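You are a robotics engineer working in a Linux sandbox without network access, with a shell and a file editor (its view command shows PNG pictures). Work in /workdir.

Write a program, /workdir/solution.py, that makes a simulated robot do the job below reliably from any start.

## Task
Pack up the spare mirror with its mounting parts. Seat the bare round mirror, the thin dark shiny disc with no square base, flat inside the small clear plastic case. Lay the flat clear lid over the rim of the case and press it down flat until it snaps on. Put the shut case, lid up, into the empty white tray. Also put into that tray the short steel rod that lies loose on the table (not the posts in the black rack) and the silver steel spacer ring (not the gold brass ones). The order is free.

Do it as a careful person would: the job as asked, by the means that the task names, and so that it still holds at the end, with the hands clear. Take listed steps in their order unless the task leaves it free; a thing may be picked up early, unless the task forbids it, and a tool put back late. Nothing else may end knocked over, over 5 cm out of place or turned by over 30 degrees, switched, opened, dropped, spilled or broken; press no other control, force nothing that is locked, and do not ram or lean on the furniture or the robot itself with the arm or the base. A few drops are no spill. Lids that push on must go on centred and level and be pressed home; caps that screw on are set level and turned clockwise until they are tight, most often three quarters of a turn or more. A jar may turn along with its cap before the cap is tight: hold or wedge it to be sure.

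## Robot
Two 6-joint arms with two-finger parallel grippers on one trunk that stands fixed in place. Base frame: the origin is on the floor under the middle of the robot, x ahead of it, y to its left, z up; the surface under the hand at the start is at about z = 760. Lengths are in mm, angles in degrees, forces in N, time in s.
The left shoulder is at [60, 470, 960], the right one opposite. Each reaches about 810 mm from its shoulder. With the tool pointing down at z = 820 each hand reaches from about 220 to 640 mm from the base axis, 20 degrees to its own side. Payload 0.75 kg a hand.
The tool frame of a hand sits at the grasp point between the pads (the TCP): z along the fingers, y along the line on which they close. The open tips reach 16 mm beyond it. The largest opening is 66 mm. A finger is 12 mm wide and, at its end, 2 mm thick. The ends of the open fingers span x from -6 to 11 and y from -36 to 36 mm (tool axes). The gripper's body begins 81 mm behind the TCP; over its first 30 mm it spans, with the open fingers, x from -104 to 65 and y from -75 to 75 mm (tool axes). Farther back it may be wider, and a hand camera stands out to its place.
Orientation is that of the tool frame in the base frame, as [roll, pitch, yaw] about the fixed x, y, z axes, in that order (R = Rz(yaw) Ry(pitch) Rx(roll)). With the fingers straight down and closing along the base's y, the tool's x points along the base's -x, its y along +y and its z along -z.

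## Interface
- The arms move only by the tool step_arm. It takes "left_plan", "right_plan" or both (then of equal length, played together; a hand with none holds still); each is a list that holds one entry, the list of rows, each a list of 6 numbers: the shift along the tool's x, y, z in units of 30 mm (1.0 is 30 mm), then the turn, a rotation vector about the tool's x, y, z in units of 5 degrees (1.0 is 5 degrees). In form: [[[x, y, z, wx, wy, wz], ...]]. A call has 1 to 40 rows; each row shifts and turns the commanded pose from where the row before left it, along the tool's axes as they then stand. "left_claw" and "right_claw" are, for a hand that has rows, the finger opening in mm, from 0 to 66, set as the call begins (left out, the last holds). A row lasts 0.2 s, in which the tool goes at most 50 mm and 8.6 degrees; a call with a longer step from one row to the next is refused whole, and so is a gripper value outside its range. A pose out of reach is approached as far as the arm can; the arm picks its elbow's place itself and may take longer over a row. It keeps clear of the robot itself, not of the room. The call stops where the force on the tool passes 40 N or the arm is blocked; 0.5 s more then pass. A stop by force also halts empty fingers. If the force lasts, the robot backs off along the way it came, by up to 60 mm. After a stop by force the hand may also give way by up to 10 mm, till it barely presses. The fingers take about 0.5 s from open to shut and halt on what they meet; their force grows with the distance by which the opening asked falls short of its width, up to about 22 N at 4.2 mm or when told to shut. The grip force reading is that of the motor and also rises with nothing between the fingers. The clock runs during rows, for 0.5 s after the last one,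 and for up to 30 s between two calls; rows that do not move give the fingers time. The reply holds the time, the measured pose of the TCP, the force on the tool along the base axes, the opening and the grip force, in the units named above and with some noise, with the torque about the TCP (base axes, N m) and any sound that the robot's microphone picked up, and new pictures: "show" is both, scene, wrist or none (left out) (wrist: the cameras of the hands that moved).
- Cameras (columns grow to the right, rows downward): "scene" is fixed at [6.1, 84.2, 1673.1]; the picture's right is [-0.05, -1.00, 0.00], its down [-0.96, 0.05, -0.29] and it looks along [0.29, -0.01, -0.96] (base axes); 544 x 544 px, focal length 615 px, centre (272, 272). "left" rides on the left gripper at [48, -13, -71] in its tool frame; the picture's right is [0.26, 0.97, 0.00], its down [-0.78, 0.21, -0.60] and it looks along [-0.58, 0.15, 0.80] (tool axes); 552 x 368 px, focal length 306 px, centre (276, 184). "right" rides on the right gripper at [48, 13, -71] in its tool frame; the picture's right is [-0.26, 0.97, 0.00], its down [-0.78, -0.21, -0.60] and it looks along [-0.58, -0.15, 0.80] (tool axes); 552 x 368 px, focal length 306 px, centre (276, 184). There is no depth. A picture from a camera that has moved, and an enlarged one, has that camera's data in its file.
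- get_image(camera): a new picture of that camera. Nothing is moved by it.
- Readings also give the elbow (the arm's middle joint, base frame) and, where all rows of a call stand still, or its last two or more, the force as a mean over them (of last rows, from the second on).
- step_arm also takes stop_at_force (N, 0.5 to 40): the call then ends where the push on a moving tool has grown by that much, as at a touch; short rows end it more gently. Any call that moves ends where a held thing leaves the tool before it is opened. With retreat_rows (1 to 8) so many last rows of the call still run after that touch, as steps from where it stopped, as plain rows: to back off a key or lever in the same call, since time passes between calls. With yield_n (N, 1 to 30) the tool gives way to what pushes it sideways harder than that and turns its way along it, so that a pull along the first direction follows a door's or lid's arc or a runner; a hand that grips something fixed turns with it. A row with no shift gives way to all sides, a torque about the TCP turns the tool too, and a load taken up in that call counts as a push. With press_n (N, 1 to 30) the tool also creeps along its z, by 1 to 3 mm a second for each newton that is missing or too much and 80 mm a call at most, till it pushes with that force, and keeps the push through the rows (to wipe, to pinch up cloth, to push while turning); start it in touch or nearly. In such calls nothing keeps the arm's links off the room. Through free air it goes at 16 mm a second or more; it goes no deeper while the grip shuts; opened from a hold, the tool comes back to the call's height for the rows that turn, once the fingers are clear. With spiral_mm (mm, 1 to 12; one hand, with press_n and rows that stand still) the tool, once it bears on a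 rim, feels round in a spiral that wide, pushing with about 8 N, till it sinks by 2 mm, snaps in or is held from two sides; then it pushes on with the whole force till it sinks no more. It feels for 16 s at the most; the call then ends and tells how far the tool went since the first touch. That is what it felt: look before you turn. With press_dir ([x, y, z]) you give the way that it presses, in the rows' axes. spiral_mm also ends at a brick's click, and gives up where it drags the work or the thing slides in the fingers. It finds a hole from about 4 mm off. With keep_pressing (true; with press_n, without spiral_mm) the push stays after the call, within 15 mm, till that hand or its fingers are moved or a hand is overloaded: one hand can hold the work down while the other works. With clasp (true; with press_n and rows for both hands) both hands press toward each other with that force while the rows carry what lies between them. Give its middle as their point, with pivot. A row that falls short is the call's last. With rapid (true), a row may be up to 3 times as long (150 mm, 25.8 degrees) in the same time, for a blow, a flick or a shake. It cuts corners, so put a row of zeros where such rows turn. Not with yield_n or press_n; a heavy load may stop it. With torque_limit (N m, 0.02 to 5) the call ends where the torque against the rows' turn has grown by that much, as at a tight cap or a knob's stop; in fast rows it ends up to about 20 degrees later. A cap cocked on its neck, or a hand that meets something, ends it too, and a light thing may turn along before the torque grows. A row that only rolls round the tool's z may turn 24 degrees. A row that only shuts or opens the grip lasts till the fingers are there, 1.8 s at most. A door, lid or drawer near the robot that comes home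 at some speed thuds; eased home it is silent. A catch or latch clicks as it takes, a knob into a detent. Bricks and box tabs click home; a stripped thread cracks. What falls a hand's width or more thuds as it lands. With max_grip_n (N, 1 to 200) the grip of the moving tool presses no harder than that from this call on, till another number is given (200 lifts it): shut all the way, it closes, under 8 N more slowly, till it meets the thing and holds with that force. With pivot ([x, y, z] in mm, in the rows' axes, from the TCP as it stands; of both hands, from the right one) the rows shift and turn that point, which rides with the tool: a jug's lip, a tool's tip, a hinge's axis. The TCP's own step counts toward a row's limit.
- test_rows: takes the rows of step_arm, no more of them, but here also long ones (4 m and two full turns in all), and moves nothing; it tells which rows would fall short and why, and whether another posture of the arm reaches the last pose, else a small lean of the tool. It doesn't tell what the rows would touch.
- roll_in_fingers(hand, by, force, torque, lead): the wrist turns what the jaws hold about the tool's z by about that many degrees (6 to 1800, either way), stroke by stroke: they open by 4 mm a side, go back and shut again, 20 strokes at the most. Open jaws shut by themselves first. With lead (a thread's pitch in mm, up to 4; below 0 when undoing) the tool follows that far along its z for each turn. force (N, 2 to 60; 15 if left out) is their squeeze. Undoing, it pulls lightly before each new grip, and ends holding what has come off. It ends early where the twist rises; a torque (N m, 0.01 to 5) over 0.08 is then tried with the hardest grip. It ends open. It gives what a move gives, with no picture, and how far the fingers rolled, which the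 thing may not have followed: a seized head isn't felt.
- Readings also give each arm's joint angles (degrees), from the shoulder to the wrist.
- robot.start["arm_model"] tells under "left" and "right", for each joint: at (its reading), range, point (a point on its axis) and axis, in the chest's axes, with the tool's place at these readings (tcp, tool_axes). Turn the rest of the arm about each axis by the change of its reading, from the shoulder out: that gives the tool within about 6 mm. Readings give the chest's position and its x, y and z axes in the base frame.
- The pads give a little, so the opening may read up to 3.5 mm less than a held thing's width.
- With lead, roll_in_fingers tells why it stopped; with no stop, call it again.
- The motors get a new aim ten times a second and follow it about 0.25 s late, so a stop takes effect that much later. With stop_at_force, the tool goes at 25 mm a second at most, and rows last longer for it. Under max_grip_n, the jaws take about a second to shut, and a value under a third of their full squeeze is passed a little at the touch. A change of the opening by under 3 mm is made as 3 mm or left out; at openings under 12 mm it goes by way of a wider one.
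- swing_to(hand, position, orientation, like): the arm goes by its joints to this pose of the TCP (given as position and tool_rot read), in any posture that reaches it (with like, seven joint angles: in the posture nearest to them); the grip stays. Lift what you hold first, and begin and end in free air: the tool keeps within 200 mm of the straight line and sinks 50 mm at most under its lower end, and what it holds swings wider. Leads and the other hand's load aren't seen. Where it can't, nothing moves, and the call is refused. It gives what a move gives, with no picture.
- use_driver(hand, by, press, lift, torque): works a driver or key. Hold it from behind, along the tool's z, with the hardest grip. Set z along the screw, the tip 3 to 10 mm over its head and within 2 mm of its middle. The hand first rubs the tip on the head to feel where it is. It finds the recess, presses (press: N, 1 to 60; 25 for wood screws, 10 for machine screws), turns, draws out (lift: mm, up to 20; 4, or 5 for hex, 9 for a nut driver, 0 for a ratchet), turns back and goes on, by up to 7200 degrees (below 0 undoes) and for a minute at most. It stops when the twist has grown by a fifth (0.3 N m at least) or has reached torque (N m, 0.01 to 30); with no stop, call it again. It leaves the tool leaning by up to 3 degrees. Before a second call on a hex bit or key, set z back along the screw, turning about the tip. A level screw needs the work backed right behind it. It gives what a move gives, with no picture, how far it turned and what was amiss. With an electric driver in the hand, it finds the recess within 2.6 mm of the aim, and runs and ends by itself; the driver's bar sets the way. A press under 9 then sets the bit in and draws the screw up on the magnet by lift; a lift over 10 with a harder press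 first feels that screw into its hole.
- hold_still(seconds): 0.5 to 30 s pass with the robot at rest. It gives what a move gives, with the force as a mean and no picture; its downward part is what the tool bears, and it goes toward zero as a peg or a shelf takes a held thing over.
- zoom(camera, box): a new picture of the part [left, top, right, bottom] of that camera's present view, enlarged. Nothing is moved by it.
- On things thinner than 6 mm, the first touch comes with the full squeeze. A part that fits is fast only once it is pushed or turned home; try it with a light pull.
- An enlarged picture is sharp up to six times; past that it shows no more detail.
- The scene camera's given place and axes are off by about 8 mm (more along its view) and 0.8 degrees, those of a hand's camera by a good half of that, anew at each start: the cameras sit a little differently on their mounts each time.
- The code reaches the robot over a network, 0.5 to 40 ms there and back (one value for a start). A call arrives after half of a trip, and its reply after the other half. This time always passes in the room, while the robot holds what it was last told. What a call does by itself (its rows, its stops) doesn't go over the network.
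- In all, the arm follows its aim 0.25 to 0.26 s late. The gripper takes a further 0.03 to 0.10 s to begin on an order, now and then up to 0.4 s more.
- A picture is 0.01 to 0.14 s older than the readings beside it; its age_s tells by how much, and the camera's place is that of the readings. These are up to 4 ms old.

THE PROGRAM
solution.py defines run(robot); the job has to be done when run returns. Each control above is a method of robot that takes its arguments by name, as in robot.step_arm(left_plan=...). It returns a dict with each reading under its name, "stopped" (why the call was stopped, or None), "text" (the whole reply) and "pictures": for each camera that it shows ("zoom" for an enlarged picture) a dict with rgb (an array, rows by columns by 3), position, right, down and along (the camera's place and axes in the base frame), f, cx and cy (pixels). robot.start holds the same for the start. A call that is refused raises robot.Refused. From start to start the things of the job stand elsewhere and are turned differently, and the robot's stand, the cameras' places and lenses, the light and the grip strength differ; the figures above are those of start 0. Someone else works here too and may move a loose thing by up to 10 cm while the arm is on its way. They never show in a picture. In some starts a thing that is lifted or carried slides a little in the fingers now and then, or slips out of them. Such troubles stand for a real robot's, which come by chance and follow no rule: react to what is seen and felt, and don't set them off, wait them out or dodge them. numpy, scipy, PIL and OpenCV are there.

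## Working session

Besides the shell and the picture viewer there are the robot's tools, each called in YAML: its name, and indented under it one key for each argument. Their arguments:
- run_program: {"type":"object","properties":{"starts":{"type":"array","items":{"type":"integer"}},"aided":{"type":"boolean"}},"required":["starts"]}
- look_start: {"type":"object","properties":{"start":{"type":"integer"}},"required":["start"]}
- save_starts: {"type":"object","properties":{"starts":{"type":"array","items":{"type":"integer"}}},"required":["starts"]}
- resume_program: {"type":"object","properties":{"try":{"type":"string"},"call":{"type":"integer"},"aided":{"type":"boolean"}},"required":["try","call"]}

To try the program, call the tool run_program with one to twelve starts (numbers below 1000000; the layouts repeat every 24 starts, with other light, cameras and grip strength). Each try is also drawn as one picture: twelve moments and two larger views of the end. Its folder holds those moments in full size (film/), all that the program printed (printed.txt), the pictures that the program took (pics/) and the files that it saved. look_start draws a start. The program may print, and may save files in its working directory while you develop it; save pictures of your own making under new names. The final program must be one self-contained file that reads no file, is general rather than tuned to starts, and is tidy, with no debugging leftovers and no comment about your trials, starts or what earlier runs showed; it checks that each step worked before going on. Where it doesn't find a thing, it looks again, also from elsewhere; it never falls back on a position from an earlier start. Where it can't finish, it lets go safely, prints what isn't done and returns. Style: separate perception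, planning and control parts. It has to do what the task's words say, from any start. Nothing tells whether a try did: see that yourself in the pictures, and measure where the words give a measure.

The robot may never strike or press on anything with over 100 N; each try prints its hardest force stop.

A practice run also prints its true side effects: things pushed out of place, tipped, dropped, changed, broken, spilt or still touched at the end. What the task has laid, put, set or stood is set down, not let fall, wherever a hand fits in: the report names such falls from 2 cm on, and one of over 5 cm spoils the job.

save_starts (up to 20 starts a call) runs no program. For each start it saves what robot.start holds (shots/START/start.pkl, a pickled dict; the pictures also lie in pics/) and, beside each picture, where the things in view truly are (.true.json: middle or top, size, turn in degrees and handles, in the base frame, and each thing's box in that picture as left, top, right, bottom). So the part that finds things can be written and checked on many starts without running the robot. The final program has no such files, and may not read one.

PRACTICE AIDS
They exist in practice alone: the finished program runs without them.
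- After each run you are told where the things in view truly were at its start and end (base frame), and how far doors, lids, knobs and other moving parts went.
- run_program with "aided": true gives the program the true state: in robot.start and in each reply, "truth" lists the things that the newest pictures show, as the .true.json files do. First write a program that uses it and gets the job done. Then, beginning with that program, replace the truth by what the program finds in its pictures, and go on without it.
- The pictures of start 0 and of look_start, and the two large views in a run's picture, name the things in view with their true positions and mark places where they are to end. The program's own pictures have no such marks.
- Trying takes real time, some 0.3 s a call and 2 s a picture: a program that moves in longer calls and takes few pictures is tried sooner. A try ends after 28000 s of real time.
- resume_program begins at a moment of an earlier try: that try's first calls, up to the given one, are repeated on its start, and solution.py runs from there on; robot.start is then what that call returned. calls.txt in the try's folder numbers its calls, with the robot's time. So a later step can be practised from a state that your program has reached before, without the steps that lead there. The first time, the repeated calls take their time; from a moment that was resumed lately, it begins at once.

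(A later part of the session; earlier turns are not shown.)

```bash
cd /workdir; cat src/p0_head.py src/p1_view.py src/p2_board.py src/p3_edges.py
```

```text
"""Pack the spare mirror in its case and put case, rod and spacer ring into the tray.

Lengths are in mm and angles in radians unless a name or comment says otherwise.
"""
import itertools
from dataclasses import dataclass, replace

import cv2
import numpy as np
from scipy import ndimage
from scipy.spatial import cKDTree
from scipy.spatial.transform import Rotation

TABLE = 760.0
HOLE_PITCH = 25.0
TILE = 290.0  # stretch of table in one enlargement
DEG = np.pi / 180


# --------------------------------------------------------------------------------------
# Geometry
# --------------------------------------------------------------------------------------

def rot(vector):
    return Rotation.from_rotvec(vector).as_matrix()


def rotvec(matrix):
    return Rotation.from_matrix(matrix).as_rotvec()


def rot_z(angle):
    c, s = np.cos(angle), np.sin(angle)
    return np.array([[c, -s, 0], [s, c, 0], [0, 0, 1.0]])


def pose(rotation, position):
    out = np.eye(4)
    out[:3, :3], out[:3, 3] = rotation, position
    return out


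def inverse(p):
    return pose(p[:3, :3].T, -p[:3, :3].T @ p[:3, 3])


def apply(p, points):
    return np.asarray(points, float) @ p[:3, :3].T + p[:3, 3]


def nudged(p, twist):
    """The pose shifted by twist[:3] and turned in place by twist[3:], both in outer axes."""
    return pose(rot(twist[3:]) @ p[:3, :3], p[:3, 3] + twist[:3])


def twist_between(a, b):
    return np.r_[b[:3, 3] - a[:3, 3], rotvec(b[:3, :3] @ a[:3, :3].T)]


def heading(p):
    return np.arctan2(p[..., 1, 0], p[..., 0, 0])


def raised(p, height):
    return nudged(p, np.array([0, 0, height, 0, 0, 0.0]))


def wrap(angle, period=2 * np.pi):
    return (angle + period / 2) % period - period / 2


def at_height(xy, z):
    xy = np.asarray(xy, float)
    return np.concatenate([xy, np.full(xy.shape[:-1] + (1,), float(z))], -1)


class Trouble(Exception):
    """A step did not work out as planned."""


# --------------------------------------------------------------------------------------
# Perception: pictures and the hole grid of the table
# --------------------------------------------------------------------------------------

class View:
    """A picture with its camera. `pose` has the picture's right, down and along as axes."""

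    def __init__(self, picture):
        axes = np.column_stack([picture["right"], picture["down"], picture["along"]])
        self.pose = pose(Rotation.from_matrix(axes).as_matrix(), picture["position"])
        self.f = float(picture["f"])
        self.centre = np.array([picture["cx"], picture["cy"]]) - 0.5
        self.rgb = np.asarray(picture["rgb"], np.float32)
        self.tone = np.log(self.rgb + 25)
        self.valid = np.ones(self.rgb.shape[:2], np.uint8)

    @property
    def eye(self):
        return self.pose[:3, 3]

    def project(self, points, camera=None):
        local = apply(inverse(self.pose if camera is None else camera), points)
        return self.centre + self.f * local[..., :2] / np.maximum(local[..., 2:], 1.0)

    def on_plane(self, pixels, z, camera=None):
        camera = self.pose if camera is None else camera
        rays = at_height((np.asarray(pixels, float) - self.centre) / self.f, 1) @ camera[:3, :3].T
        return camera[:2, 3] + rays[..., :2] * (z - camera[2, 3]) / np.minimum(rays[..., 2:], -1e-3)

    def pixels_per_mm(self, point):
        return self.f / np.maximum((np.asarray(point) - self.eye) @ self.pose[:3, 2], 1.0)

    def shows(self, pixels, margin=2):
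        rows, cols = self.valid.shape
        u, v = np.rint(pixels[..., 0]).astype(int), np.rint(pixels[..., 1]).astype(int)
        inside = (u >= margin) & (v >= margin) & (u < cols - margin) & (v < rows - margin)
        return inside & (self.valid[np.clip(v, 0, rows - 1), np.clip(u, 0, cols - 1)] > 0)

    def flatten(self, grid, z):
        """The picture as seen from straight above on the level z, and where it is valid."""
        pixels = self.project(at_height(grid.points(), z)).astype(np.float32)
        image = cv2.remap(self.rgb, pixels, None, cv2.INTER_LINEAR, borderMode=cv2.BORDER_REPLICATE)
        return image, self.shows(pixels)


class Grid:
    """A raster over the table: rows run along x, columns along y."""

    def __init__(self, low, high, step):
        self.low, self.step = np.array(low, float), step
        self.shape = tuple(np.ceil((np.array(high) - self.low) / step).astype(int))

    def points(self):
        return self.place(np.moveaxis(np.indices(self.shape), 0, -1))

    def place(self, index):
        return self.low + self.step * np.asarray(index, float)

    def index(self, xy):
        return (np.asarray(xy, float) - self.low) / self.step


def blur(image, sigma):
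    return cv2.GaussianBlur(image, (0, 0), sigma)


def disc(radius):
    size = 2 * int(round(radius)) + 1
    return cv2.getStructuringElement(cv2.MORPH_ELLIPSE, (size, size))


def find_holes(view, grid):
    """Pixels and looks (small patches) of the tapped holes that a view shows on the grid."""
    image, valid = view.flatten(grid, TABLE)
    grey = blur(np.log(image[..., :2].mean(2) + 8), 0.7 / grid.step)
    bright = cv2.morphologyEx(grey, cv2.MORPH_CLOSE, disc(7 / grid.step))
    depth = bright - grey
    smooth = blur(depth, 1.5 / grid.step)
    reach = int(round(6 / grid.step))
    usable = cv2.erode(valid.astype(np.uint8), disc(reach + 1), borderValue=0) > 0
    peaks = (smooth == cv2.dilate(smooth, disc(9 / grid.step))) & (smooth > 0.18)
    offsets = np.moveaxis(np.indices((2 * reach + 1,) * 2), 0, -1) - reach
    places = []
    for i, j in np.argwhere(peaks & usable & (bright > np.log(40))):
        patch = depth[i - reach:i + reach + 1, j - reach:j + reach + 1]
        weight = np.maximum(patch - 0.55 * smooth[i, j], 0)
        middle = np.tensordot(weight, offsets, 2) / weight.sum()
        area = np.count_nonzero(weight) * grid.step ** 2
        if area < 85 and np.abs(middle).max() * grid.step < 2:
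            places.append(grid.place(middle + (i, j)))
    places = np.reshape(places, (-1, 2))
    around = Grid((-4.5, -4.5), (4.6, 4.6), 1.5).points().reshape(-1, 2)
    looks = ndimage.map_coordinates(depth, grid.index(places[:, None] + around).T, order=1).T
    return view.project(at_height(places, TABLE)), looks / (looks.mean(1, keepdims=True) + 0.15)


def photograph(robot, places, camera=None):
    """A scene view that is pieced together from enlargements over these places of the table."""
    whole = robot.get_image(camera="scene")["pictures"]["scene"]
    view = View(whole)
    view.pose = view.pose if camera is None else camera
    rows, cols = view.valid.shape
    points = at_height(places, TABLE + 10)
    side = int(min(rows, cols, TILE * np.median(view.pixels_per_mm(points))))
    scale = cols / side
    rgb = cv2.resize(view.rgb, None, fx=scale, fy=scale, interpolation=cv2.INTER_CUBIC)
    centre = scale * np.array([whole["cx"], whole["cy"]])
    pixels = view.project(points)
    pixels = pixels[view.shows(pixels, 4)]
    corners = np.stack(np.meshgrid(np.linspace(0, cols - side, 40), np.linspace(0, rows - side, 40)),
                       -1).reshape(-1, 2).astype(int)
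    while len(pixels):
        spare = side / 2 - 2 - np.abs(pixels - corners[:, None] - side / 2).max(2)
        outermost = np.linalg.norm(pixels - pixels.mean(0), axis=1).argmax()
        gain = ((spare >= 0) * (1 + 0.01 * np.sqrt(np.abs(spare)))).sum(1)
        best = (gain * (spare[:, outermost] >= 0)).argmax()
        left, top = (int(x) for x in corners[best])
        tile = robot.zoom(camera="scene", box=[left, top, left + side, top + side])["pictures"]["zoom"]
        ratio = scale * whole["f"] / tile["f"]
        shift = centre - 0.5 - ratio * (np.array([tile["cx"], tile["cy"]]) - 0.5)
        matrix, size = np.column_stack([ratio * np.eye(2), shift]), rgb.shape[1::-1]
        inner = np.pad(np.ones(np.subtract(tile["rgb"].shape[:2], 10), np.float32), 5)
        share = blur(cv2.warpAffine(inner, matrix, size), 1.5)[..., None]
        rgb += share * (cv2.warpAffine(np.float32(tile["rgb"]), matrix, size, flags=cv2.INTER_CUBIC,
                                       borderMode=cv2.BORDER_REPLICATE) - rgb)
        pixels = pixels[(spare[best] < 0) & (np.arange(len(pixels)) != outermost)]
    sharp = View({**whole, "rgb": np.clip(rgb, 0, 255), "f": scale * whole["f"],
                  "cx": centre[0], "cy": centre[1]})
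    sharp.pose = view.pose
    return sharp


def gauss_newton(residuals, start, steps, rounds=3):
    """Least squares with numeric derivatives. Returns the solution and its covariance."""
    x = np.array(start, float)
    for _ in range(rounds):
        r = residuals(x)
        jac = np.column_stack([(residuals(x + d) - r) / d.sum() for d in np.diag(steps)])
        cov = np.linalg.inv(jac.T @ jac)
        x -= cov @ (jac.T @ r)
    return x, cov


TWIST_STEPS = np.r_[[1e-2] * 3, [1e-4] * 3]


class Board:
    """The table's hole grid, mapped by the scene camera; it locates the hand cameras."""

    def __init__(self, views, grid):
        """Maps the holes, and corrects the given views, which all share one camera."""
        found = [find_holes(view, grid) for view in views]
        seen = np.vstack([view.on_plane(pixels, TABLE) for view, (pixels, _) in zip(views, found)])
        looks = np.vstack([look for _, look in found])
        if len(seen) < 40:
            raise Trouble("the scene camera does not show the table's holes")
        links = seen[cKDTree(seen).query_pairs(1.1 * HOLE_PITCH, output_type="ndarray")]
        links = (links[:, 0] - links[:, 1]) @ [1, 1j]
        turn = np.angle((links[np.abs(links) > 0.9 * HOLE_PITCH] ** 4).sum()) / 4
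        self.axes, self.origin = HOLE_PITCH * rot_z(turn)[:2, :2], np.zeros(2)
        self.holes, self.no_look = {}, np.full(looks.shape[1], np.nan)
        middle = np.median(seen, 0)
        self.origin = self._phase(seen[np.linalg.norm(seen - middle, axis=1) < 90])
        first, pixels = views[0], views[0].project(at_height(seen, TABLE))
        camera, good, _ = self._fit(first, pixels, first.pose, middle, (90, 160, 260, 700, 700))
        drift = (first.on_plane(pixels[good], TABLE, camera) - seen[good]).mean(0)
        shift = 0.3 * drift + 0.7 * (camera[:2, 3] - first.eye[:2])
        self.origin = self.origin - shift
        self.scene_pose = nudged(camera, np.r_[-shift, 0, 0, 0, 0])
        places = first.on_plane(pixels[good], TABLE, self.scene_pose)
        for view in views:
            view.pose = self.scene_pose
        groups = {}
        for node, place, look in zip(self._nodes(places), places, looks[good]):
            groups.setdefault(tuple(node), []).append([*place, *look])
        self.holes = {node: np.mean(group, 0) for node, group in groups.items()}
        self.front = np.percentile(places[:, 0], 2) - HOLE_PITCH / 2  # the table's near edge

    def _lattice(self, places):
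        return (places - self.origin) @ self.axes / HOLE_PITCH ** 2

    def _nodes(self, places):
        return np.rint(self._lattice(places)).astype(int)

    def _phase(self, places):
        """The common offset of these places from the grid."""
        turns = np.exp(2j * np.pi * self._lattice(places)).sum(0)
        return self.axes @ (np.angle(turns) / (2 * np.pi))

    def _mapped(self, places):
        """Place and look of the hole nearest to each place; the look is NaN if unmapped."""
        return np.array([self.holes[node] if node in self.holes
                         else np.r_[self.origin + self.axes @ node, self.no_look]
                         for node in map(tuple, self._nodes(places))])

    def _fit(self, view, pixels, camera, seed, radii):
        """Fits the camera to the holes, growing outward from the seed."""
        start, good, spread = camera, np.zeros(len(pixels), bool), np.full(6, np.inf)
        prior = np.r_[[8.0] * 3, [4 * DEG] * 3]
        twist = np.zeros(6)
        for k, radius in enumerate(radii):
            places = view.on_plane(pixels, TABLE, camera)
            mapped = self._mapped(places)
            miss = np.linalg.norm(places - mapped[:, :2], axis=1)
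            last = k >= len(radii) - 2
            good = (np.linalg.norm(places - seed, axis=1) < radius) & (miss < (3 if last else 6))
            if good.sum() < 3:
                break
            slant = np.linalg.norm(at_height(places, TABLE) - camera[:3, 3], axis=1)
            sigma = np.hypot(np.where(np.isnan(mapped[:, 2]), 0.9, 0.25),
                             0.3 * slant ** 2 / (view.f * (camera[2, 3] - TABLE)))
            sigma = np.hypot(sigma, miss * (0.6 if last else 0.3))[good, None]

            def residuals(x):
                seen = view.on_plane(pixels[good], TABLE, nudged(start, x))
                return np.r_[((seen - mapped[good, :2]) / sigma).ravel(), x / prior]

            twist, cov = gauss_newton(residuals, twist, TWIST_STEPS, 2)
            camera, spread = nudged(start, twist), np.sqrt(np.diag(cov))
        return camera, good, spread

    def locate(self, view, doubt):
        """Corrects a hand view's pose, whose place is good to about `doubt`. True on success."""
        ahead = view.pose[:2, 2] / np.linalg.norm(view.pose[:2, 2])
        height = view.eye[2] - TABLE
        middle, half = view.eye[:2] + 0.9 * height * ahead, 60 + 1.1 * height
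        pixels, looks = find_holes(view, Grid(middle - half, middle + half, 0.75))
        if len(pixels) < 8:
            return False
        seen = view.on_plane(pixels, TABLE)
        fits = []
        for forward, side in ((0.4, 0), (0.9, 0), (0.3, -0.5), (0.3, 0.5)):
            spot = view.eye[:2] + height * (forward * ahead + side * ahead[::-1] * (-1, 1))
            near = seen[np.argsort(np.linalg.norm(seen - spot, axis=1))[:9]]
            camera = nudged(view.pose, np.r_[-self._phase(near), 0, 0, 0, 0])
            fits.append(self._fit(view, pixels, camera, near.mean(0), (50, 80, 120, 200, 400)))
            if fits[-1][1].mean() > 0.75:
                break
        camera, good, _ = max(fits, key=lambda fit: fit[1].sum())
        if good.sum() < max(8, 0.4 * len(good)):
            return False
        camera = self._right_cell(view, pixels[good], looks[good], camera, doubt)
        camera, good, spread = self._fit(view, pixels, camera, middle, (400, 400, 400))
        twist = twist_between(view.pose, camera)
        if (good.sum() < 8 or spread[3:].max() > 0.6 * DEG or np.linalg.norm(twist[3:]) > 12 * DEG
                or np.linalg.norm(twist[:3]) > 4 * doubt):
            return False
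        view.pose = camera
        return True

    def _right_cell(self, view, pixels, looks, camera, doubt):
        """Of the poses that differ by whole pitches, the one whose holes look as mapped."""
        places = view.on_plane(pixels, TABLE, camera)
        best, best_score = camera, -np.inf
        for cell in itertools.product((-2, -1, 0, 1, 2), repeat=2):
            shift = self.axes @ cell
            mapped = self._mapped(places + shift)[:, 2:]
            known = ~np.isnan(mapped[:, 0])
            score = -0.5 * np.sum((camera[:2, 3] + shift - view.eye[:2]) ** 2) / doubt ** 2
            if known.sum() >= 8:
                a, b = (x[known] - x[known].mean(0) for x in (mapped, looks))
                likeness = np.corrcoef(a.ravel(), b.ravel())[0, 1]
                score += min(known.sum(), 40) * max(likeness, 0) ** 2
            if score > best_score:
                best, best_score = nudged(camera, np.r_[shift, 0, 0, 0, 0]), score
        return best

    def open_share(self, places):
        """The share of these places at which the scene camera saw bare table."""
        places = places[places[:, 0] > self.front]
        return np.sum(~np.isnan(self._mapped(places)[:, 2])) / len(places) if len(places) else 0.0


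# --------------------------------------------------------------------------------------
# Perception: fitting wire models to edges
# --------------------------------------------------------------------------------------
# A wire is an array of short 3D strokes, shaped (n, 2, 3), along the edges of a thing.

def strokes(corners, spacing):
    """A wire along a polyline."""
    corners = np.asarray(corners, float)
    along = np.r_[0, np.cumsum(np.linalg.norm(np.diff(corners, axis=0), axis=1))]
    count = max(1, int(round(along[-1] / spacing)))
    at = (np.arange(count)[:, None] + [0.4, 0.6]) * along[-1] / count
    return np.stack([np.interp(at, along, corners[:, k]) for k in range(3)], -1)


def edge_profiles(view, wire, reach):
    """Crisp-edge strength across each stroke, with the strokes' pixels and normals."""
    ends = view.project(wire)
    middle, tangent = ends.mean(1), ends[:, 1] - ends[:, 0]
    tangent /= np.linalg.norm(tangent, axis=1, keepdims=True) + 1e-9
    normal = tangent[:, ::-1] * (1, -1)
    offsets = np.arange(-reach - 4, reach + 4.1, 0.5)
    pixels = middle[:, None] + offsets[:, None] * normal[:, None]
    tone = np.mean([cv2.remap(view.tone, (pixels + k * tangent[:, None]).astype(np.float32), None,
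                              cv2.INTER_LINEAR, borderMode=cv2.BORDER_REPLICATE)
                    for k in (-2, -1, 0, 1, 2)], 0)
    fine, coarse = (ndimage.gaussian_filter1d(tone, s, axis=1, order=1) for s in (1.2, 4.0))
    strength = np.linalg.norm(fine, axis=2) - np.linalg.norm(coarse, axis=2)
    shown = view.shows(pixels)
    return middle, normal, offsets, np.maximum(2 * strength, 0) * shown, shown[:, len(offsets) // 2]


def fit_wire(view, wire_of, doubt, slack):
    """Moves a wire model onto the edges, which lie within about `slack` mm of it.

    `wire_of(values)` builds the wire; the values start at zero and may be off by `doubt`.
    """
    values = np.zeros(len(doubt))
    for widths in ((1.0, 0.8, 0.6, 0.45), (0.35, 0.25, 0.15, 0.0, 0.0)):
        base, wire = values, wire_of(values)
        span = min(slack * float(view.pixels_per_mm(wire.mean((0, 1)))), 20)
        middle, normal, offsets, strength, shown = edge_profiles(
            view, wire, np.ceil(2 * span * widths[0]))
        jac = np.column_stack([
            ((view.project(wire_of(base + d)).mean(1) - middle) * normal).sum(1) / d.sum()
            for d in np.diag(doubt * 1e-3)])[shown]
        peaks = strength >= ndimage.maximum_filter1d(strength, 3, axis=1)
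        power = (ndimage.maximum_filter1d(peaks, 3, axis=1) * strength ** 2
                 / (0.2 * ndimage.maximum_filter1d(strength, 5, axis=1) ** 1.5 + 0.015 ** 2))[shown]
        for width in widths:
            sigma = max(width * span, 0.9)
            pull = power * np.exp(-0.5 * ((offsets - (jac @ (values - base))[:, None]) / sigma) ** 2)
            total = pull.sum(1) + 1e-9
            weight = total / (total + 0.7) / sigma ** 2
            values = base + np.linalg.solve(
                np.diag(doubt ** -2) + jac.T @ (jac * weight[:, None]),
                jac.T @ (weight * (pull @ offsets) / total) - base / doubt ** 2)
    return values


def scan_wire(view, wire_of, limits, contrast):
    """The values, tried all over a grid within these limits, that put a wire best on the edges."""
    wire = wire_of(np.zeros(len(limits)))
    pixels = view.project(wire).mean(1)
    moves = np.array([view.project(wire_of(d)).mean(1) - pixels for d in np.diag(limits)])
    sizes = np.linalg.norm(moves, axis=2)[:, view.shows(pixels)].max(1, initial=0)
    _, normal, offsets, strength, shown = edge_profiles(view, wire, np.ceil(sizes.sum()))
    counts = 2 * np.minimum(np.ceil(sizes / 1.3), 14).astype(int) + 1
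    grid = np.array(list(itertools.product(*(np.linspace(-1, 1, n) * (n > 1) for n in counts))), np.float32)
    hits = ndimage.maximum_filter1d(strength / (strength + contrast), 3, axis=1)[shown]
    index = 2 * (grid @ np.float32((moves * normal).sum(2)[:, shown]) - offsets[0])
    score = hits[np.arange(len(hits)), np.clip(np.rint(index).astype(int), 0, len(offsets) - 1)].sum(1)
    return limits * grid[np.argmax(score - 0.02 * len(hits) * (grid ** 2).sum(1))]


def wire_support(view, wire, contrast):
    """The share of the visible wire that lies on edges of this contrast, and the visible share."""
    _, _, offsets, strength, shown = edge_profiles(view, wire, 1)
    hits = np.minimum(strength[shown][:, np.abs(offsets) <= 1].max(1) / contrast, 1)
    return hits.sum() / max(len(hits), 12), shown.mean()


def box_wire(length, width, z, corner, spacing=2.0):
    """The four straight sides of a rounded rectangle, running anticlockwise."""
    a, b = length / 2, width / 2
    c, d = a - corner, b - corner
    sides = (((a, -d), (a, d)), ((c, b), (-c, b)), ((-a, d), (-a, -d)), ((-c, -b), (c, -b)))
    return np.concatenate([strokes(at_height(side, z), spacing) for side in sides])


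def circle_wire(radius, z, count=40):
    angles = (np.arange(count)[:, None] + [0.4, 0.6]) * 2 * np.pi / count
    return at_height(radius * np.stack([np.cos(angles), np.sin(angles)], -1), z)


def sideways(wire, eye):
    """Unit vectors across each stroke as the eye sees it; outward on an anticlockwise wire."""
    across = np.cross(wire[:, 1] - wire[:, 0], eye - wire[:, 0])
    return (across / np.linalg.norm(across, axis=1, keepdims=True))[:, None]


def faces(wire, eye):
    """Where the upright wall under an anticlockwise wire faces the eye."""
    return sideways(wire, eye)[:, 0, 2] < 0
```

```bash
cd /workdir; cat src/p4_things.py
```

```text
# --------------------------------------------------------------------------------------
# Perception: the things of the job
# --------------------------------------------------------------------------------------

@dataclass(frozen=True)
class Kind:
    """Shape of a thing. Its frame has the origin under its middle and x along its length."""
    name: str
    length: float
    width: float
    height: float
    contrast: float  # how strong its edges are at least
    sure: float  # the share of them that must show, for it to be taken as found
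    round: bool = False


MIRROR = Kind("mirror", 25.4, 25.4, 6.0, 0.06, 0.8, round=True)
SPACER = Kind("spacer ring", 25.0, 25.0, 11.0, 0.08, 0.86, round=True)
ROD = Kind("rod", 50.0, 12.7, 12.7, 0.2, 0.86)
LID = Kind("lid", 72.0, 52.0, 6.5, 0.035, 0.9)
CASE = Kind("case", 70.0, 50.0, 22.0, 0.05, 0.88)
TRAY = Kind("tray", 150.0, 110.0, 18.0, 0.04, 0.85)
KINDS = (TRAY, CASE, LID, ROD, SPACER, MIRROR)
FLOOR = {TRAY: 3.8, CASE: 4.0}  # height of a container's floor
SPACER_BORE = 6.6
RIB_HEIGHT, RIB_PLACE = 4.0, 29.75  # the lid's plate stands on two ribs, which go into the case
WALL = {CASE: 3.0, TRAY: 2.0}
TAPER = {CASE: 0.3, TRAY: 3.0}  # how far the foot stands back from the rim


def wire_of(kind, eye):
    """The edges of a thing as an eye sees them, both in the thing's frame."""
    if kind.round:
        top = circle_wire(kind.width / 2, kind.height - 0.4)
        foot = (top * (1, 1, 0) + (0, 0, 0.4))[faces(top, eye)]
        parts = [top, foot]
        if kind is SPACER:
            parts.append(circle_wire(SPACER_BORE / 2, kind.height, 12))
    elif kind is ROD:
        radius, half = kind.width / 2, kind.length / 2
        axis = strokes([[1 - half, 0, radius], [half - 1, 0, radius]], 2.0)
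        parts = [axis + side * radius * sideways(axis, eye) for side in (-1, 1)]
        for side in (-1, 1):
            end = circle_wire(radius - 0.3, 0, 24)[..., [2, 0, 1]] + (side * half, 0, radius)
            outward = np.abs(sideways(end, eye)[:, 0, 0]) > 0.6
            lit = ((end[:, 0] - (side * half, 0, radius)) * (eye - end[:, 0])).sum(1) > 0
            parts.append(end[outward & (lit != (side * eye[0] > half))])
    elif kind is LID:
        top = box_wire(kind.length, kind.width, kind.height - 0.2, 2)
        parts = [top - faces(top, eye)[:, None, None] * (0, 0, kind.height - 0.2 - RIB_HEIGHT)]
        for middle, side in itertools.product((-RIB_PLACE, RIB_PLACE), (-1, 1)):
            x = middle + 1.1 * side
            z = 0.4 if side * (eye[0] - x) > 0 else RIB_HEIGHT
            parts.append(strokes([[x, -14, z], [x, 14, z]], 3.0))
    else:
        wall, corner = WALL[kind], 0.07 * kind.length
        rim = box_wire(kind.length - wall, kind.width - wall, kind.height - 0.7, corner,
                       kind.length / 35)
        foot = box_wire(kind.length - wall, kind.width - wall, 1.0, corner, kind.length / 35)
        foot = foot + (wall / 2 - TAPER[kind]) * sideways(foot, np.array([0, 0, 1e6]))
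        across = 1.1 * sideways(rim, eye)
        near = faces(foot, eye)
        parts = [foot[near], (rim + across)[near == (kind is TRAY)], rim - across]
    return np.concatenate(parts)


def top_outline(kind):
    """The level outline by which a thing is searched for."""
    if kind.round:
        return circle_wire(kind.width / 2, kind.height, 36)
    if kind is ROD:
        return box_wire(kind.length, kind.width, kind.height / 2, 2, 3.0)
    inset = WALL.get(kind, 0)
    return box_wire(kind.length - inset, kind.width - inset, kind.height - inset / 2,
                    0.05 * kind.length, kind.length / 14)


@dataclass(frozen=True, eq=False)
class Thing:
    kind: Kind
    pose: np.ndarray
    support: float = 1.0  # share of its visible edges that were seen
    shown: float = 1.0  # share of its edges that were in view

    @property
    def xy(self):
        return self.pose[:2, 3]

    @property
    def foot(self):
        return self.pose[2, 3]

    @property
    def yaw(self):
        return heading(self.pose)

    def wire(self, view):
        return wire_of(self.kind, apply(inverse(self.pose), view.eye))

    def edges(self, view):
        return apply(self.pose, self.wire(view))

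    def hull(self, view, margin=0.0):
        """The pixels of its outline, widened by this many mm."""
        kind = self.kind
        if kind.round:
            ring = circle_wire(kind.width / 2 + margin, 0, 24).mean(1)
        else:
            ring = box_wire(kind.length + 2 * margin, kind.width + 2 * margin, 0, 0.5).mean(1)
        pixels = view.project(apply(self.pose, np.vstack([ring, ring + (0, 0, kind.height)])))
        return cv2.convexHull(pixels.astype(np.float32))[:, 0]

    def distance(self, xy):
        """How far places lie outside its footprint; negative inside."""
        local = np.abs((np.asarray(xy) - self.xy) @ rot_z(self.yaw)[:2, :2])
        if self.kind.round:
            return np.linalg.norm(local, axis=-1) - self.kind.width / 2
        over = local - (self.kind.length / 2, self.kind.width / 2)
        return np.linalg.norm(np.maximum(over, 0), axis=-1) + np.minimum(over.max(-1), 0)


def lying(kind, xy, yaw, foot=TABLE):
    return Thing(kind, pose(rot_z(yaw), [xy[0], xy[1], foot]))


def footprint(kind, step=4.0):
    """Points all over the underside of a thing, in its frame."""
    xs, ys = (np.linspace(-size / 2, size / 2, int(size / step) + 2) for size in (kind.length, kind.width))
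    points = at_height(np.stack(np.meshgrid(xs, ys), -1).reshape(-1, 2), 0)
    if kind.round:
        points /= np.maximum(np.linalg.norm(points, axis=1, keepdims=True) / (kind.width / 2), 1)
    return points


FLAT = (2.0, 2.0, 0.05, 1e-4, 1e-4, 3 * DEG)  # doubt of a thing that lies on a known level
HELD = (2.0, 0.3, 0.4, 0.3 * DEG, 0.7 * DEG, 0.5 * DEG)  # and of one between the fingers


def refine(thing, view, doubt=FLAT, slacks=(2.5, 1.0)):
    """The thing, moved onto its edges in the view. `doubt` is along and about its own axes."""
    doubt = np.array(doubt)
    if thing.kind.round:
        doubt[5] = 1e-4
    for slack in slacks:
        wire, start = thing.wire(view), thing.pose

        def placed(values):
            return start @ pose(rot(values[3:]), values[:3])

        end = placed(fit_wire(view, lambda values: apply(placed(values), wire), doubt, slack))
        thing = Thing(thing.kind, end, *wire_support(view, apply(end, wire), thing.kind.contrast))
    return thing


def settle(thing, view, reach):
    """The thing at the place within this reach where it fits the view best."""
    wire = thing.wire(view)

    def placed(values):
        return thing.pose @ pose(rot_z(values[2]), (values[0], values[1], 0))

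    turn = 0 if thing.kind.round else reach / thing.kind.length
    values = scan_wire(view, lambda values: apply(placed(values), wire), np.array([reach, reach, turn]),
                       2 * thing.kind.contrast)
    return refine(Thing(thing.kind, placed(values)), view, slacks=(1.2, 0.8))


def as_held(load, view):
    """A held thing as the view shows it; it has slid in the fingers if that fits clearly better."""
    firm, wire = refine(load, view, HELD), load.wire(view)
    play = min(load.kind.height / 2, 8)

    def placed(values):
        return load.pose @ pose(rot([0, values[2], 0]), (values[0], 0, values[1] - 0.8 * play))

    values = scan_wire(view, lambda values: apply(placed(values), wire), np.array([6, play, 8 * DEG]),
                       2 * load.kind.contrast)
    slid = refine(Thing(load.kind, placed(values)), view, HELD, slacks=(1.2, 0.8))
    if slid.support > firm.support + 0.15:
        return slid
    return firm if load.kind is LID else load


class EdgeMap:
    """Crisp edges of a view by direction, on one level, for searching outlines.

    The table's texture is soft, so crisp edges stand out even where a clear part is faint.
    """
    DIRECTIONS = 18

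    def __init__(self, view, low, high, level):
        self.view, self.level, self.grid = view, level, Grid(low, high, 1.0)
        rows, cols = self.grid.shape
        fine_grid = Grid(self.grid.low - 0.25, self.grid.low - 0.3 + (rows, cols), 0.5)
        image, valid = view.flatten(fine_grid, level)
        tone = np.log(image + 25)
        slopes = [[cv2.Sobel(blur(tone, sigma), cv2.CV_32F, dx, 1 - dx, ksize=1) / 2
                   for dx in (0, 1)] for sigma in (0.6, 2.0)]
        strengths = []
        for angle in np.arange(self.DIRECTIONS) * np.pi / self.DIRECTIONS:
            c, s = float(np.cos(angle)), float(np.sin(angle))
            line = np.zeros((9, 9), np.float32)
            for t in range(-4, 5):
                line[4 + round(-s * t), 4 + round(c * t)] += 1 / 9
            fine, coarse = (cv2.filter2D(cv2.addWeighted(a, c, b, s, 0), -1, line) for a, b in slopes)
            ones = np.ones((1, 3), np.float32)
            crisp = (np.sqrt(cv2.transform(fine * fine, ones))
                     - 1.3 * np.sqrt(cv2.transform(coarse * coarse, ones)))
            strengths.append(np.maximum(crisp, 0) * valid)
        floor = 0.008 + 1.5 * blur(np.mean(strengths, 0), 5)
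        self.edges = []
        for strength in strengths:
            share = cv2.dilate(strength ** 2 / (strength ** 2 + floor ** 2), np.ones((3, 3)))
            self.edges.append(cv2.resize(share, (cols, rows), interpolation=cv2.INTER_AREA))
        self.valid = cv2.resize(np.float32(valid), (cols, rows), interpolation=cv2.INTER_AREA)

    def search(self, kind, count=12):
        """The best few places for the outline of this kind."""
        outline, eye = top_outline(kind), self.view.eye
        scale = (eye[2] - self.level) / (eye[2] - TABLE - outline[0, 0, 2])
        yaws = [0.0] if kind.round else np.arange(0, np.pi, 3.0 / kind.length)
        pad = int(kind.length * scale)
        rows, cols = self.grid.shape
        layers = [np.pad(edge + 0.35 * (1 - self.valid), pad, constant_values=0.2)
                  for edge in self.edges]
        best, best_yaw = np.zeros((rows, cols), np.float32), np.zeros((rows, cols), np.float32)
        for yaw in yaws:
            turned = scale * outline[..., :2] @ rot_z(yaw)[:2, :2].T
            normals = np.angle((turned[:, 1] - turned[:, 0]) @ [1, 1j]) + np.pi / 2
            total = np.zeros((rows, cols), np.float32)
            for (i, j), k in zip(np.rint(turned.mean(1)).astype(int) + pad,
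                                 np.rint(normals * self.DIRECTIONS / np.pi).astype(int)):
                total += layers[k % self.DIRECTIONS][i:i + rows, j:j + cols]
            best_yaw[total > best] = yaw
            best = np.maximum(best, total)
        found = []
        for _ in range(count):
            i, j = np.unravel_index(best.argmax(), best.shape)
            xy = eye[:2] + (self.grid.place((i, j)) - eye[:2]) / scale
            found.append(replace(lying(kind, xy, best_yaw[i, j]), support=best[i, j] / len(outline)))
            cv2.circle(best, (int(j), int(i)), 7, 0, -1)
        return found


def colours_at(view, pixels):
    pixels = np.reshape(pixels, (-1, 2))
    pixels = np.rint(pixels[view.shows(pixels)]).astype(int)
    return view.rgb[pixels[:, 1], pixels[:, 0]]


def colours_around(thing, view, margins):
    rings = [thing.hull(view, margin) for margin in margins]
    rings = [at_height(np.vstack([ring, ring[:1]]), 0) for ring in rings]
    return colours_at(view, np.vstack([strokes(ring, 2.0)[:, 0, :2] for ring in rings]))


def bore_share(ring, view):
    """How much of a bore's outline shows in the middle of a ring's top."""
    wire = apply(ring.pose, circle_wire(SPACER_BORE / 2, SPACER.height, 16))
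    shifts = itertools.product((-0.5, 0, 0.5), (-0.5, 0, 0.5), (0,))
    return max(wire_support(view, wire + shift, SPACER.contrast)[0] for shift in shifts)


def looks_right(thing, view):
    """Rules out look-alikes: parts on a base or in a rack, brass rings, a ring for a mirror."""
    if thing.kind in (TRAY, CASE, LID):
        return True
    close, wide = colours_around(thing, view, (2.5, 4, 6, 9, 12)), colours_around(thing, view, (15, 25, 35))
    own = colours_at(view, view.project(apply(thing.pose, footprint(thing.kind) * 0.8
                                              + (0, 0, thing.kind.height))))
    if min(len(close), len(wide), len(own)) < 10:
        return False
    table = np.percentile(wide, 70, axis=0) + 10

    def golden(colours):
        relative = (colours + 10) / table
        return relative[:, 2] < 0.68 * relative[:, :2].mean(1)

    if np.mean(golden(close) | (close.mean(1) < 0.4 * table.mean())) > 0.33:
        return False
    if thing.kind is ROD:
        return golden(own).mean() < 0.5
    if thing.kind is SPACER:
        return golden(own).mean() < 0.5 and bore_share(thing, view) > 0.62
    return bore_share(refine(Thing(SPACER, thing.pose), view), view) < 0.62


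def level_for(kind, xy, others):
    """The height on which a thing rests here."""
    level = TABLE
    for other in others:
        if other.distance(xy) < -4 and other.kind in (TRAY, CASE, LID):
            sinks = other.kind in FLOOR and other.kind.width > kind.width
            if sinks or (other.kind, kind) == (CASE, LID) or kind.width < other.kind.width / 2:
                level = max(level, other.foot + (FLOOR[other.kind] if sinks else other.kind.height))
    return level


def fits_among(thing, others):
    """False if the thing would take up the place of another."""
    for other in others:
        if other.kind in (TRAY, CASE, LID) and other.kind.width > thing.kind.width + 5:
            continue
        if other.distance(thing.xy) < 0.3 * thing.kind.width and thing.kind.width < other.kind.width + 5:
            return False
    return True


def confinement(thing, board):
    """Zero with bare table all around a thing; it grows among the bench's equipment."""
    places = Grid(thing.xy - 130, thing.xy + 130, 10).points().reshape(-1, 2)
    return max(0.85 - board.open_share(places[np.abs(thing.distance(places) - 25) < 15]), 0)


def find(kind, edges, board, others):
    """The best match for this kind anywhere in the edge map, or None."""
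    matches = []
    for guess in edges.search(kind):
        if not fits_among(guess, others):
            continue
        thing = settle(lying(kind, guess.xy, guess.yaw, level_for(kind, guess.xy, others)), edges.view, 6)
        score = thing.support - 0.35 * confinement(thing, board) * (thing.foot < TABLE + 2)
        if score > kind.sure and thing.shown > 0.5 and looks_right(thing, edges.view):
            matches.append((score + 0.5 * guess.support, thing))
    return max(matches, key=lambda match: match[0])[1] if matches else None


def confirm(thing, view, vet=True):
    """The thing as the view shows it, if it is still about where it was; else None.

    To vet it for a look-alike, the view has to show its surroundings as well.
    """
    same = settle(thing, view, 8)
    if same.shown < 0.12:
        return None
    if thing.kind in (ROD, SPACER) and thing.foot > TABLE + 2:  # steel fades into a plain floor
        return same if wire_support(view, same.edges(view), 0.06)[0] > 0.45 else None
    if same.support > thing.kind.sure - 0.1 and (not vet or looks_right(same, view)):
        return same
    return None


def is_gone(thing, view):
    """True if the view shows enough of a thing's place to tell that it is not there."""
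    same = settle(thing, view, 4)
    return same.shown > 0.3 and same.support < 0.6


def is_just_there(thing, view):
    """True if the view shows a thing within a millimetre of its place."""
    edges, shifts = thing.edges(view), itertools.product((-0.7, 0, 0.7), (-0.7, 0, 0.7), (0,))
    return max(wire_support(view, edges + shift, thing.kind.contrast)[0] for shift in shifts) > 0.75


def hide(view, thing):
    """Marks the part of a view that a thing takes up."""
    cv2.fillConvexPoly(view.valid, np.rint(thing.hull(view, 1.5)).astype(np.int32), 0)


def centred(thing, hand):
    """A thing in the frame of the hand that has shut on it, and so centred and squared it."""
    local = inverse(hand) @ thing.pose
    turn = -wrap(heading(local), np.pi)
    return Thing(thing.kind, nudged(local, np.array([0, -local[1, 3], 0, 0, 0, turn])))


def find_clutter(board, things, grid):
    """Holes of the table that something other than these things hides."""
    nodes = np.array(list(board.holes))
    low = nodes.min(0) - 3
    hidden = np.ones(nodes.max(0) - low + 4, bool)
    hidden[tuple((nodes - low).T)] = False
    places = board.origin + (np.moveaxis(np.indices(hidden.shape), 0, -1) + low) @ board.axes.T
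    inside = np.all((grid.index(places) > 12) & (grid.index(places) < np.subtract(grid.shape, 12)), -1)
    hidden &= inside & (places[..., 0] > board.front + HOLE_PITCH)
    for thing in things:
        hidden &= thing.distance(places) > 10 + 0.6 * thing.kind.height
    return places[hidden & (ndimage.uniform_filter(hidden * 9.0, 3) > 2.5)]
```

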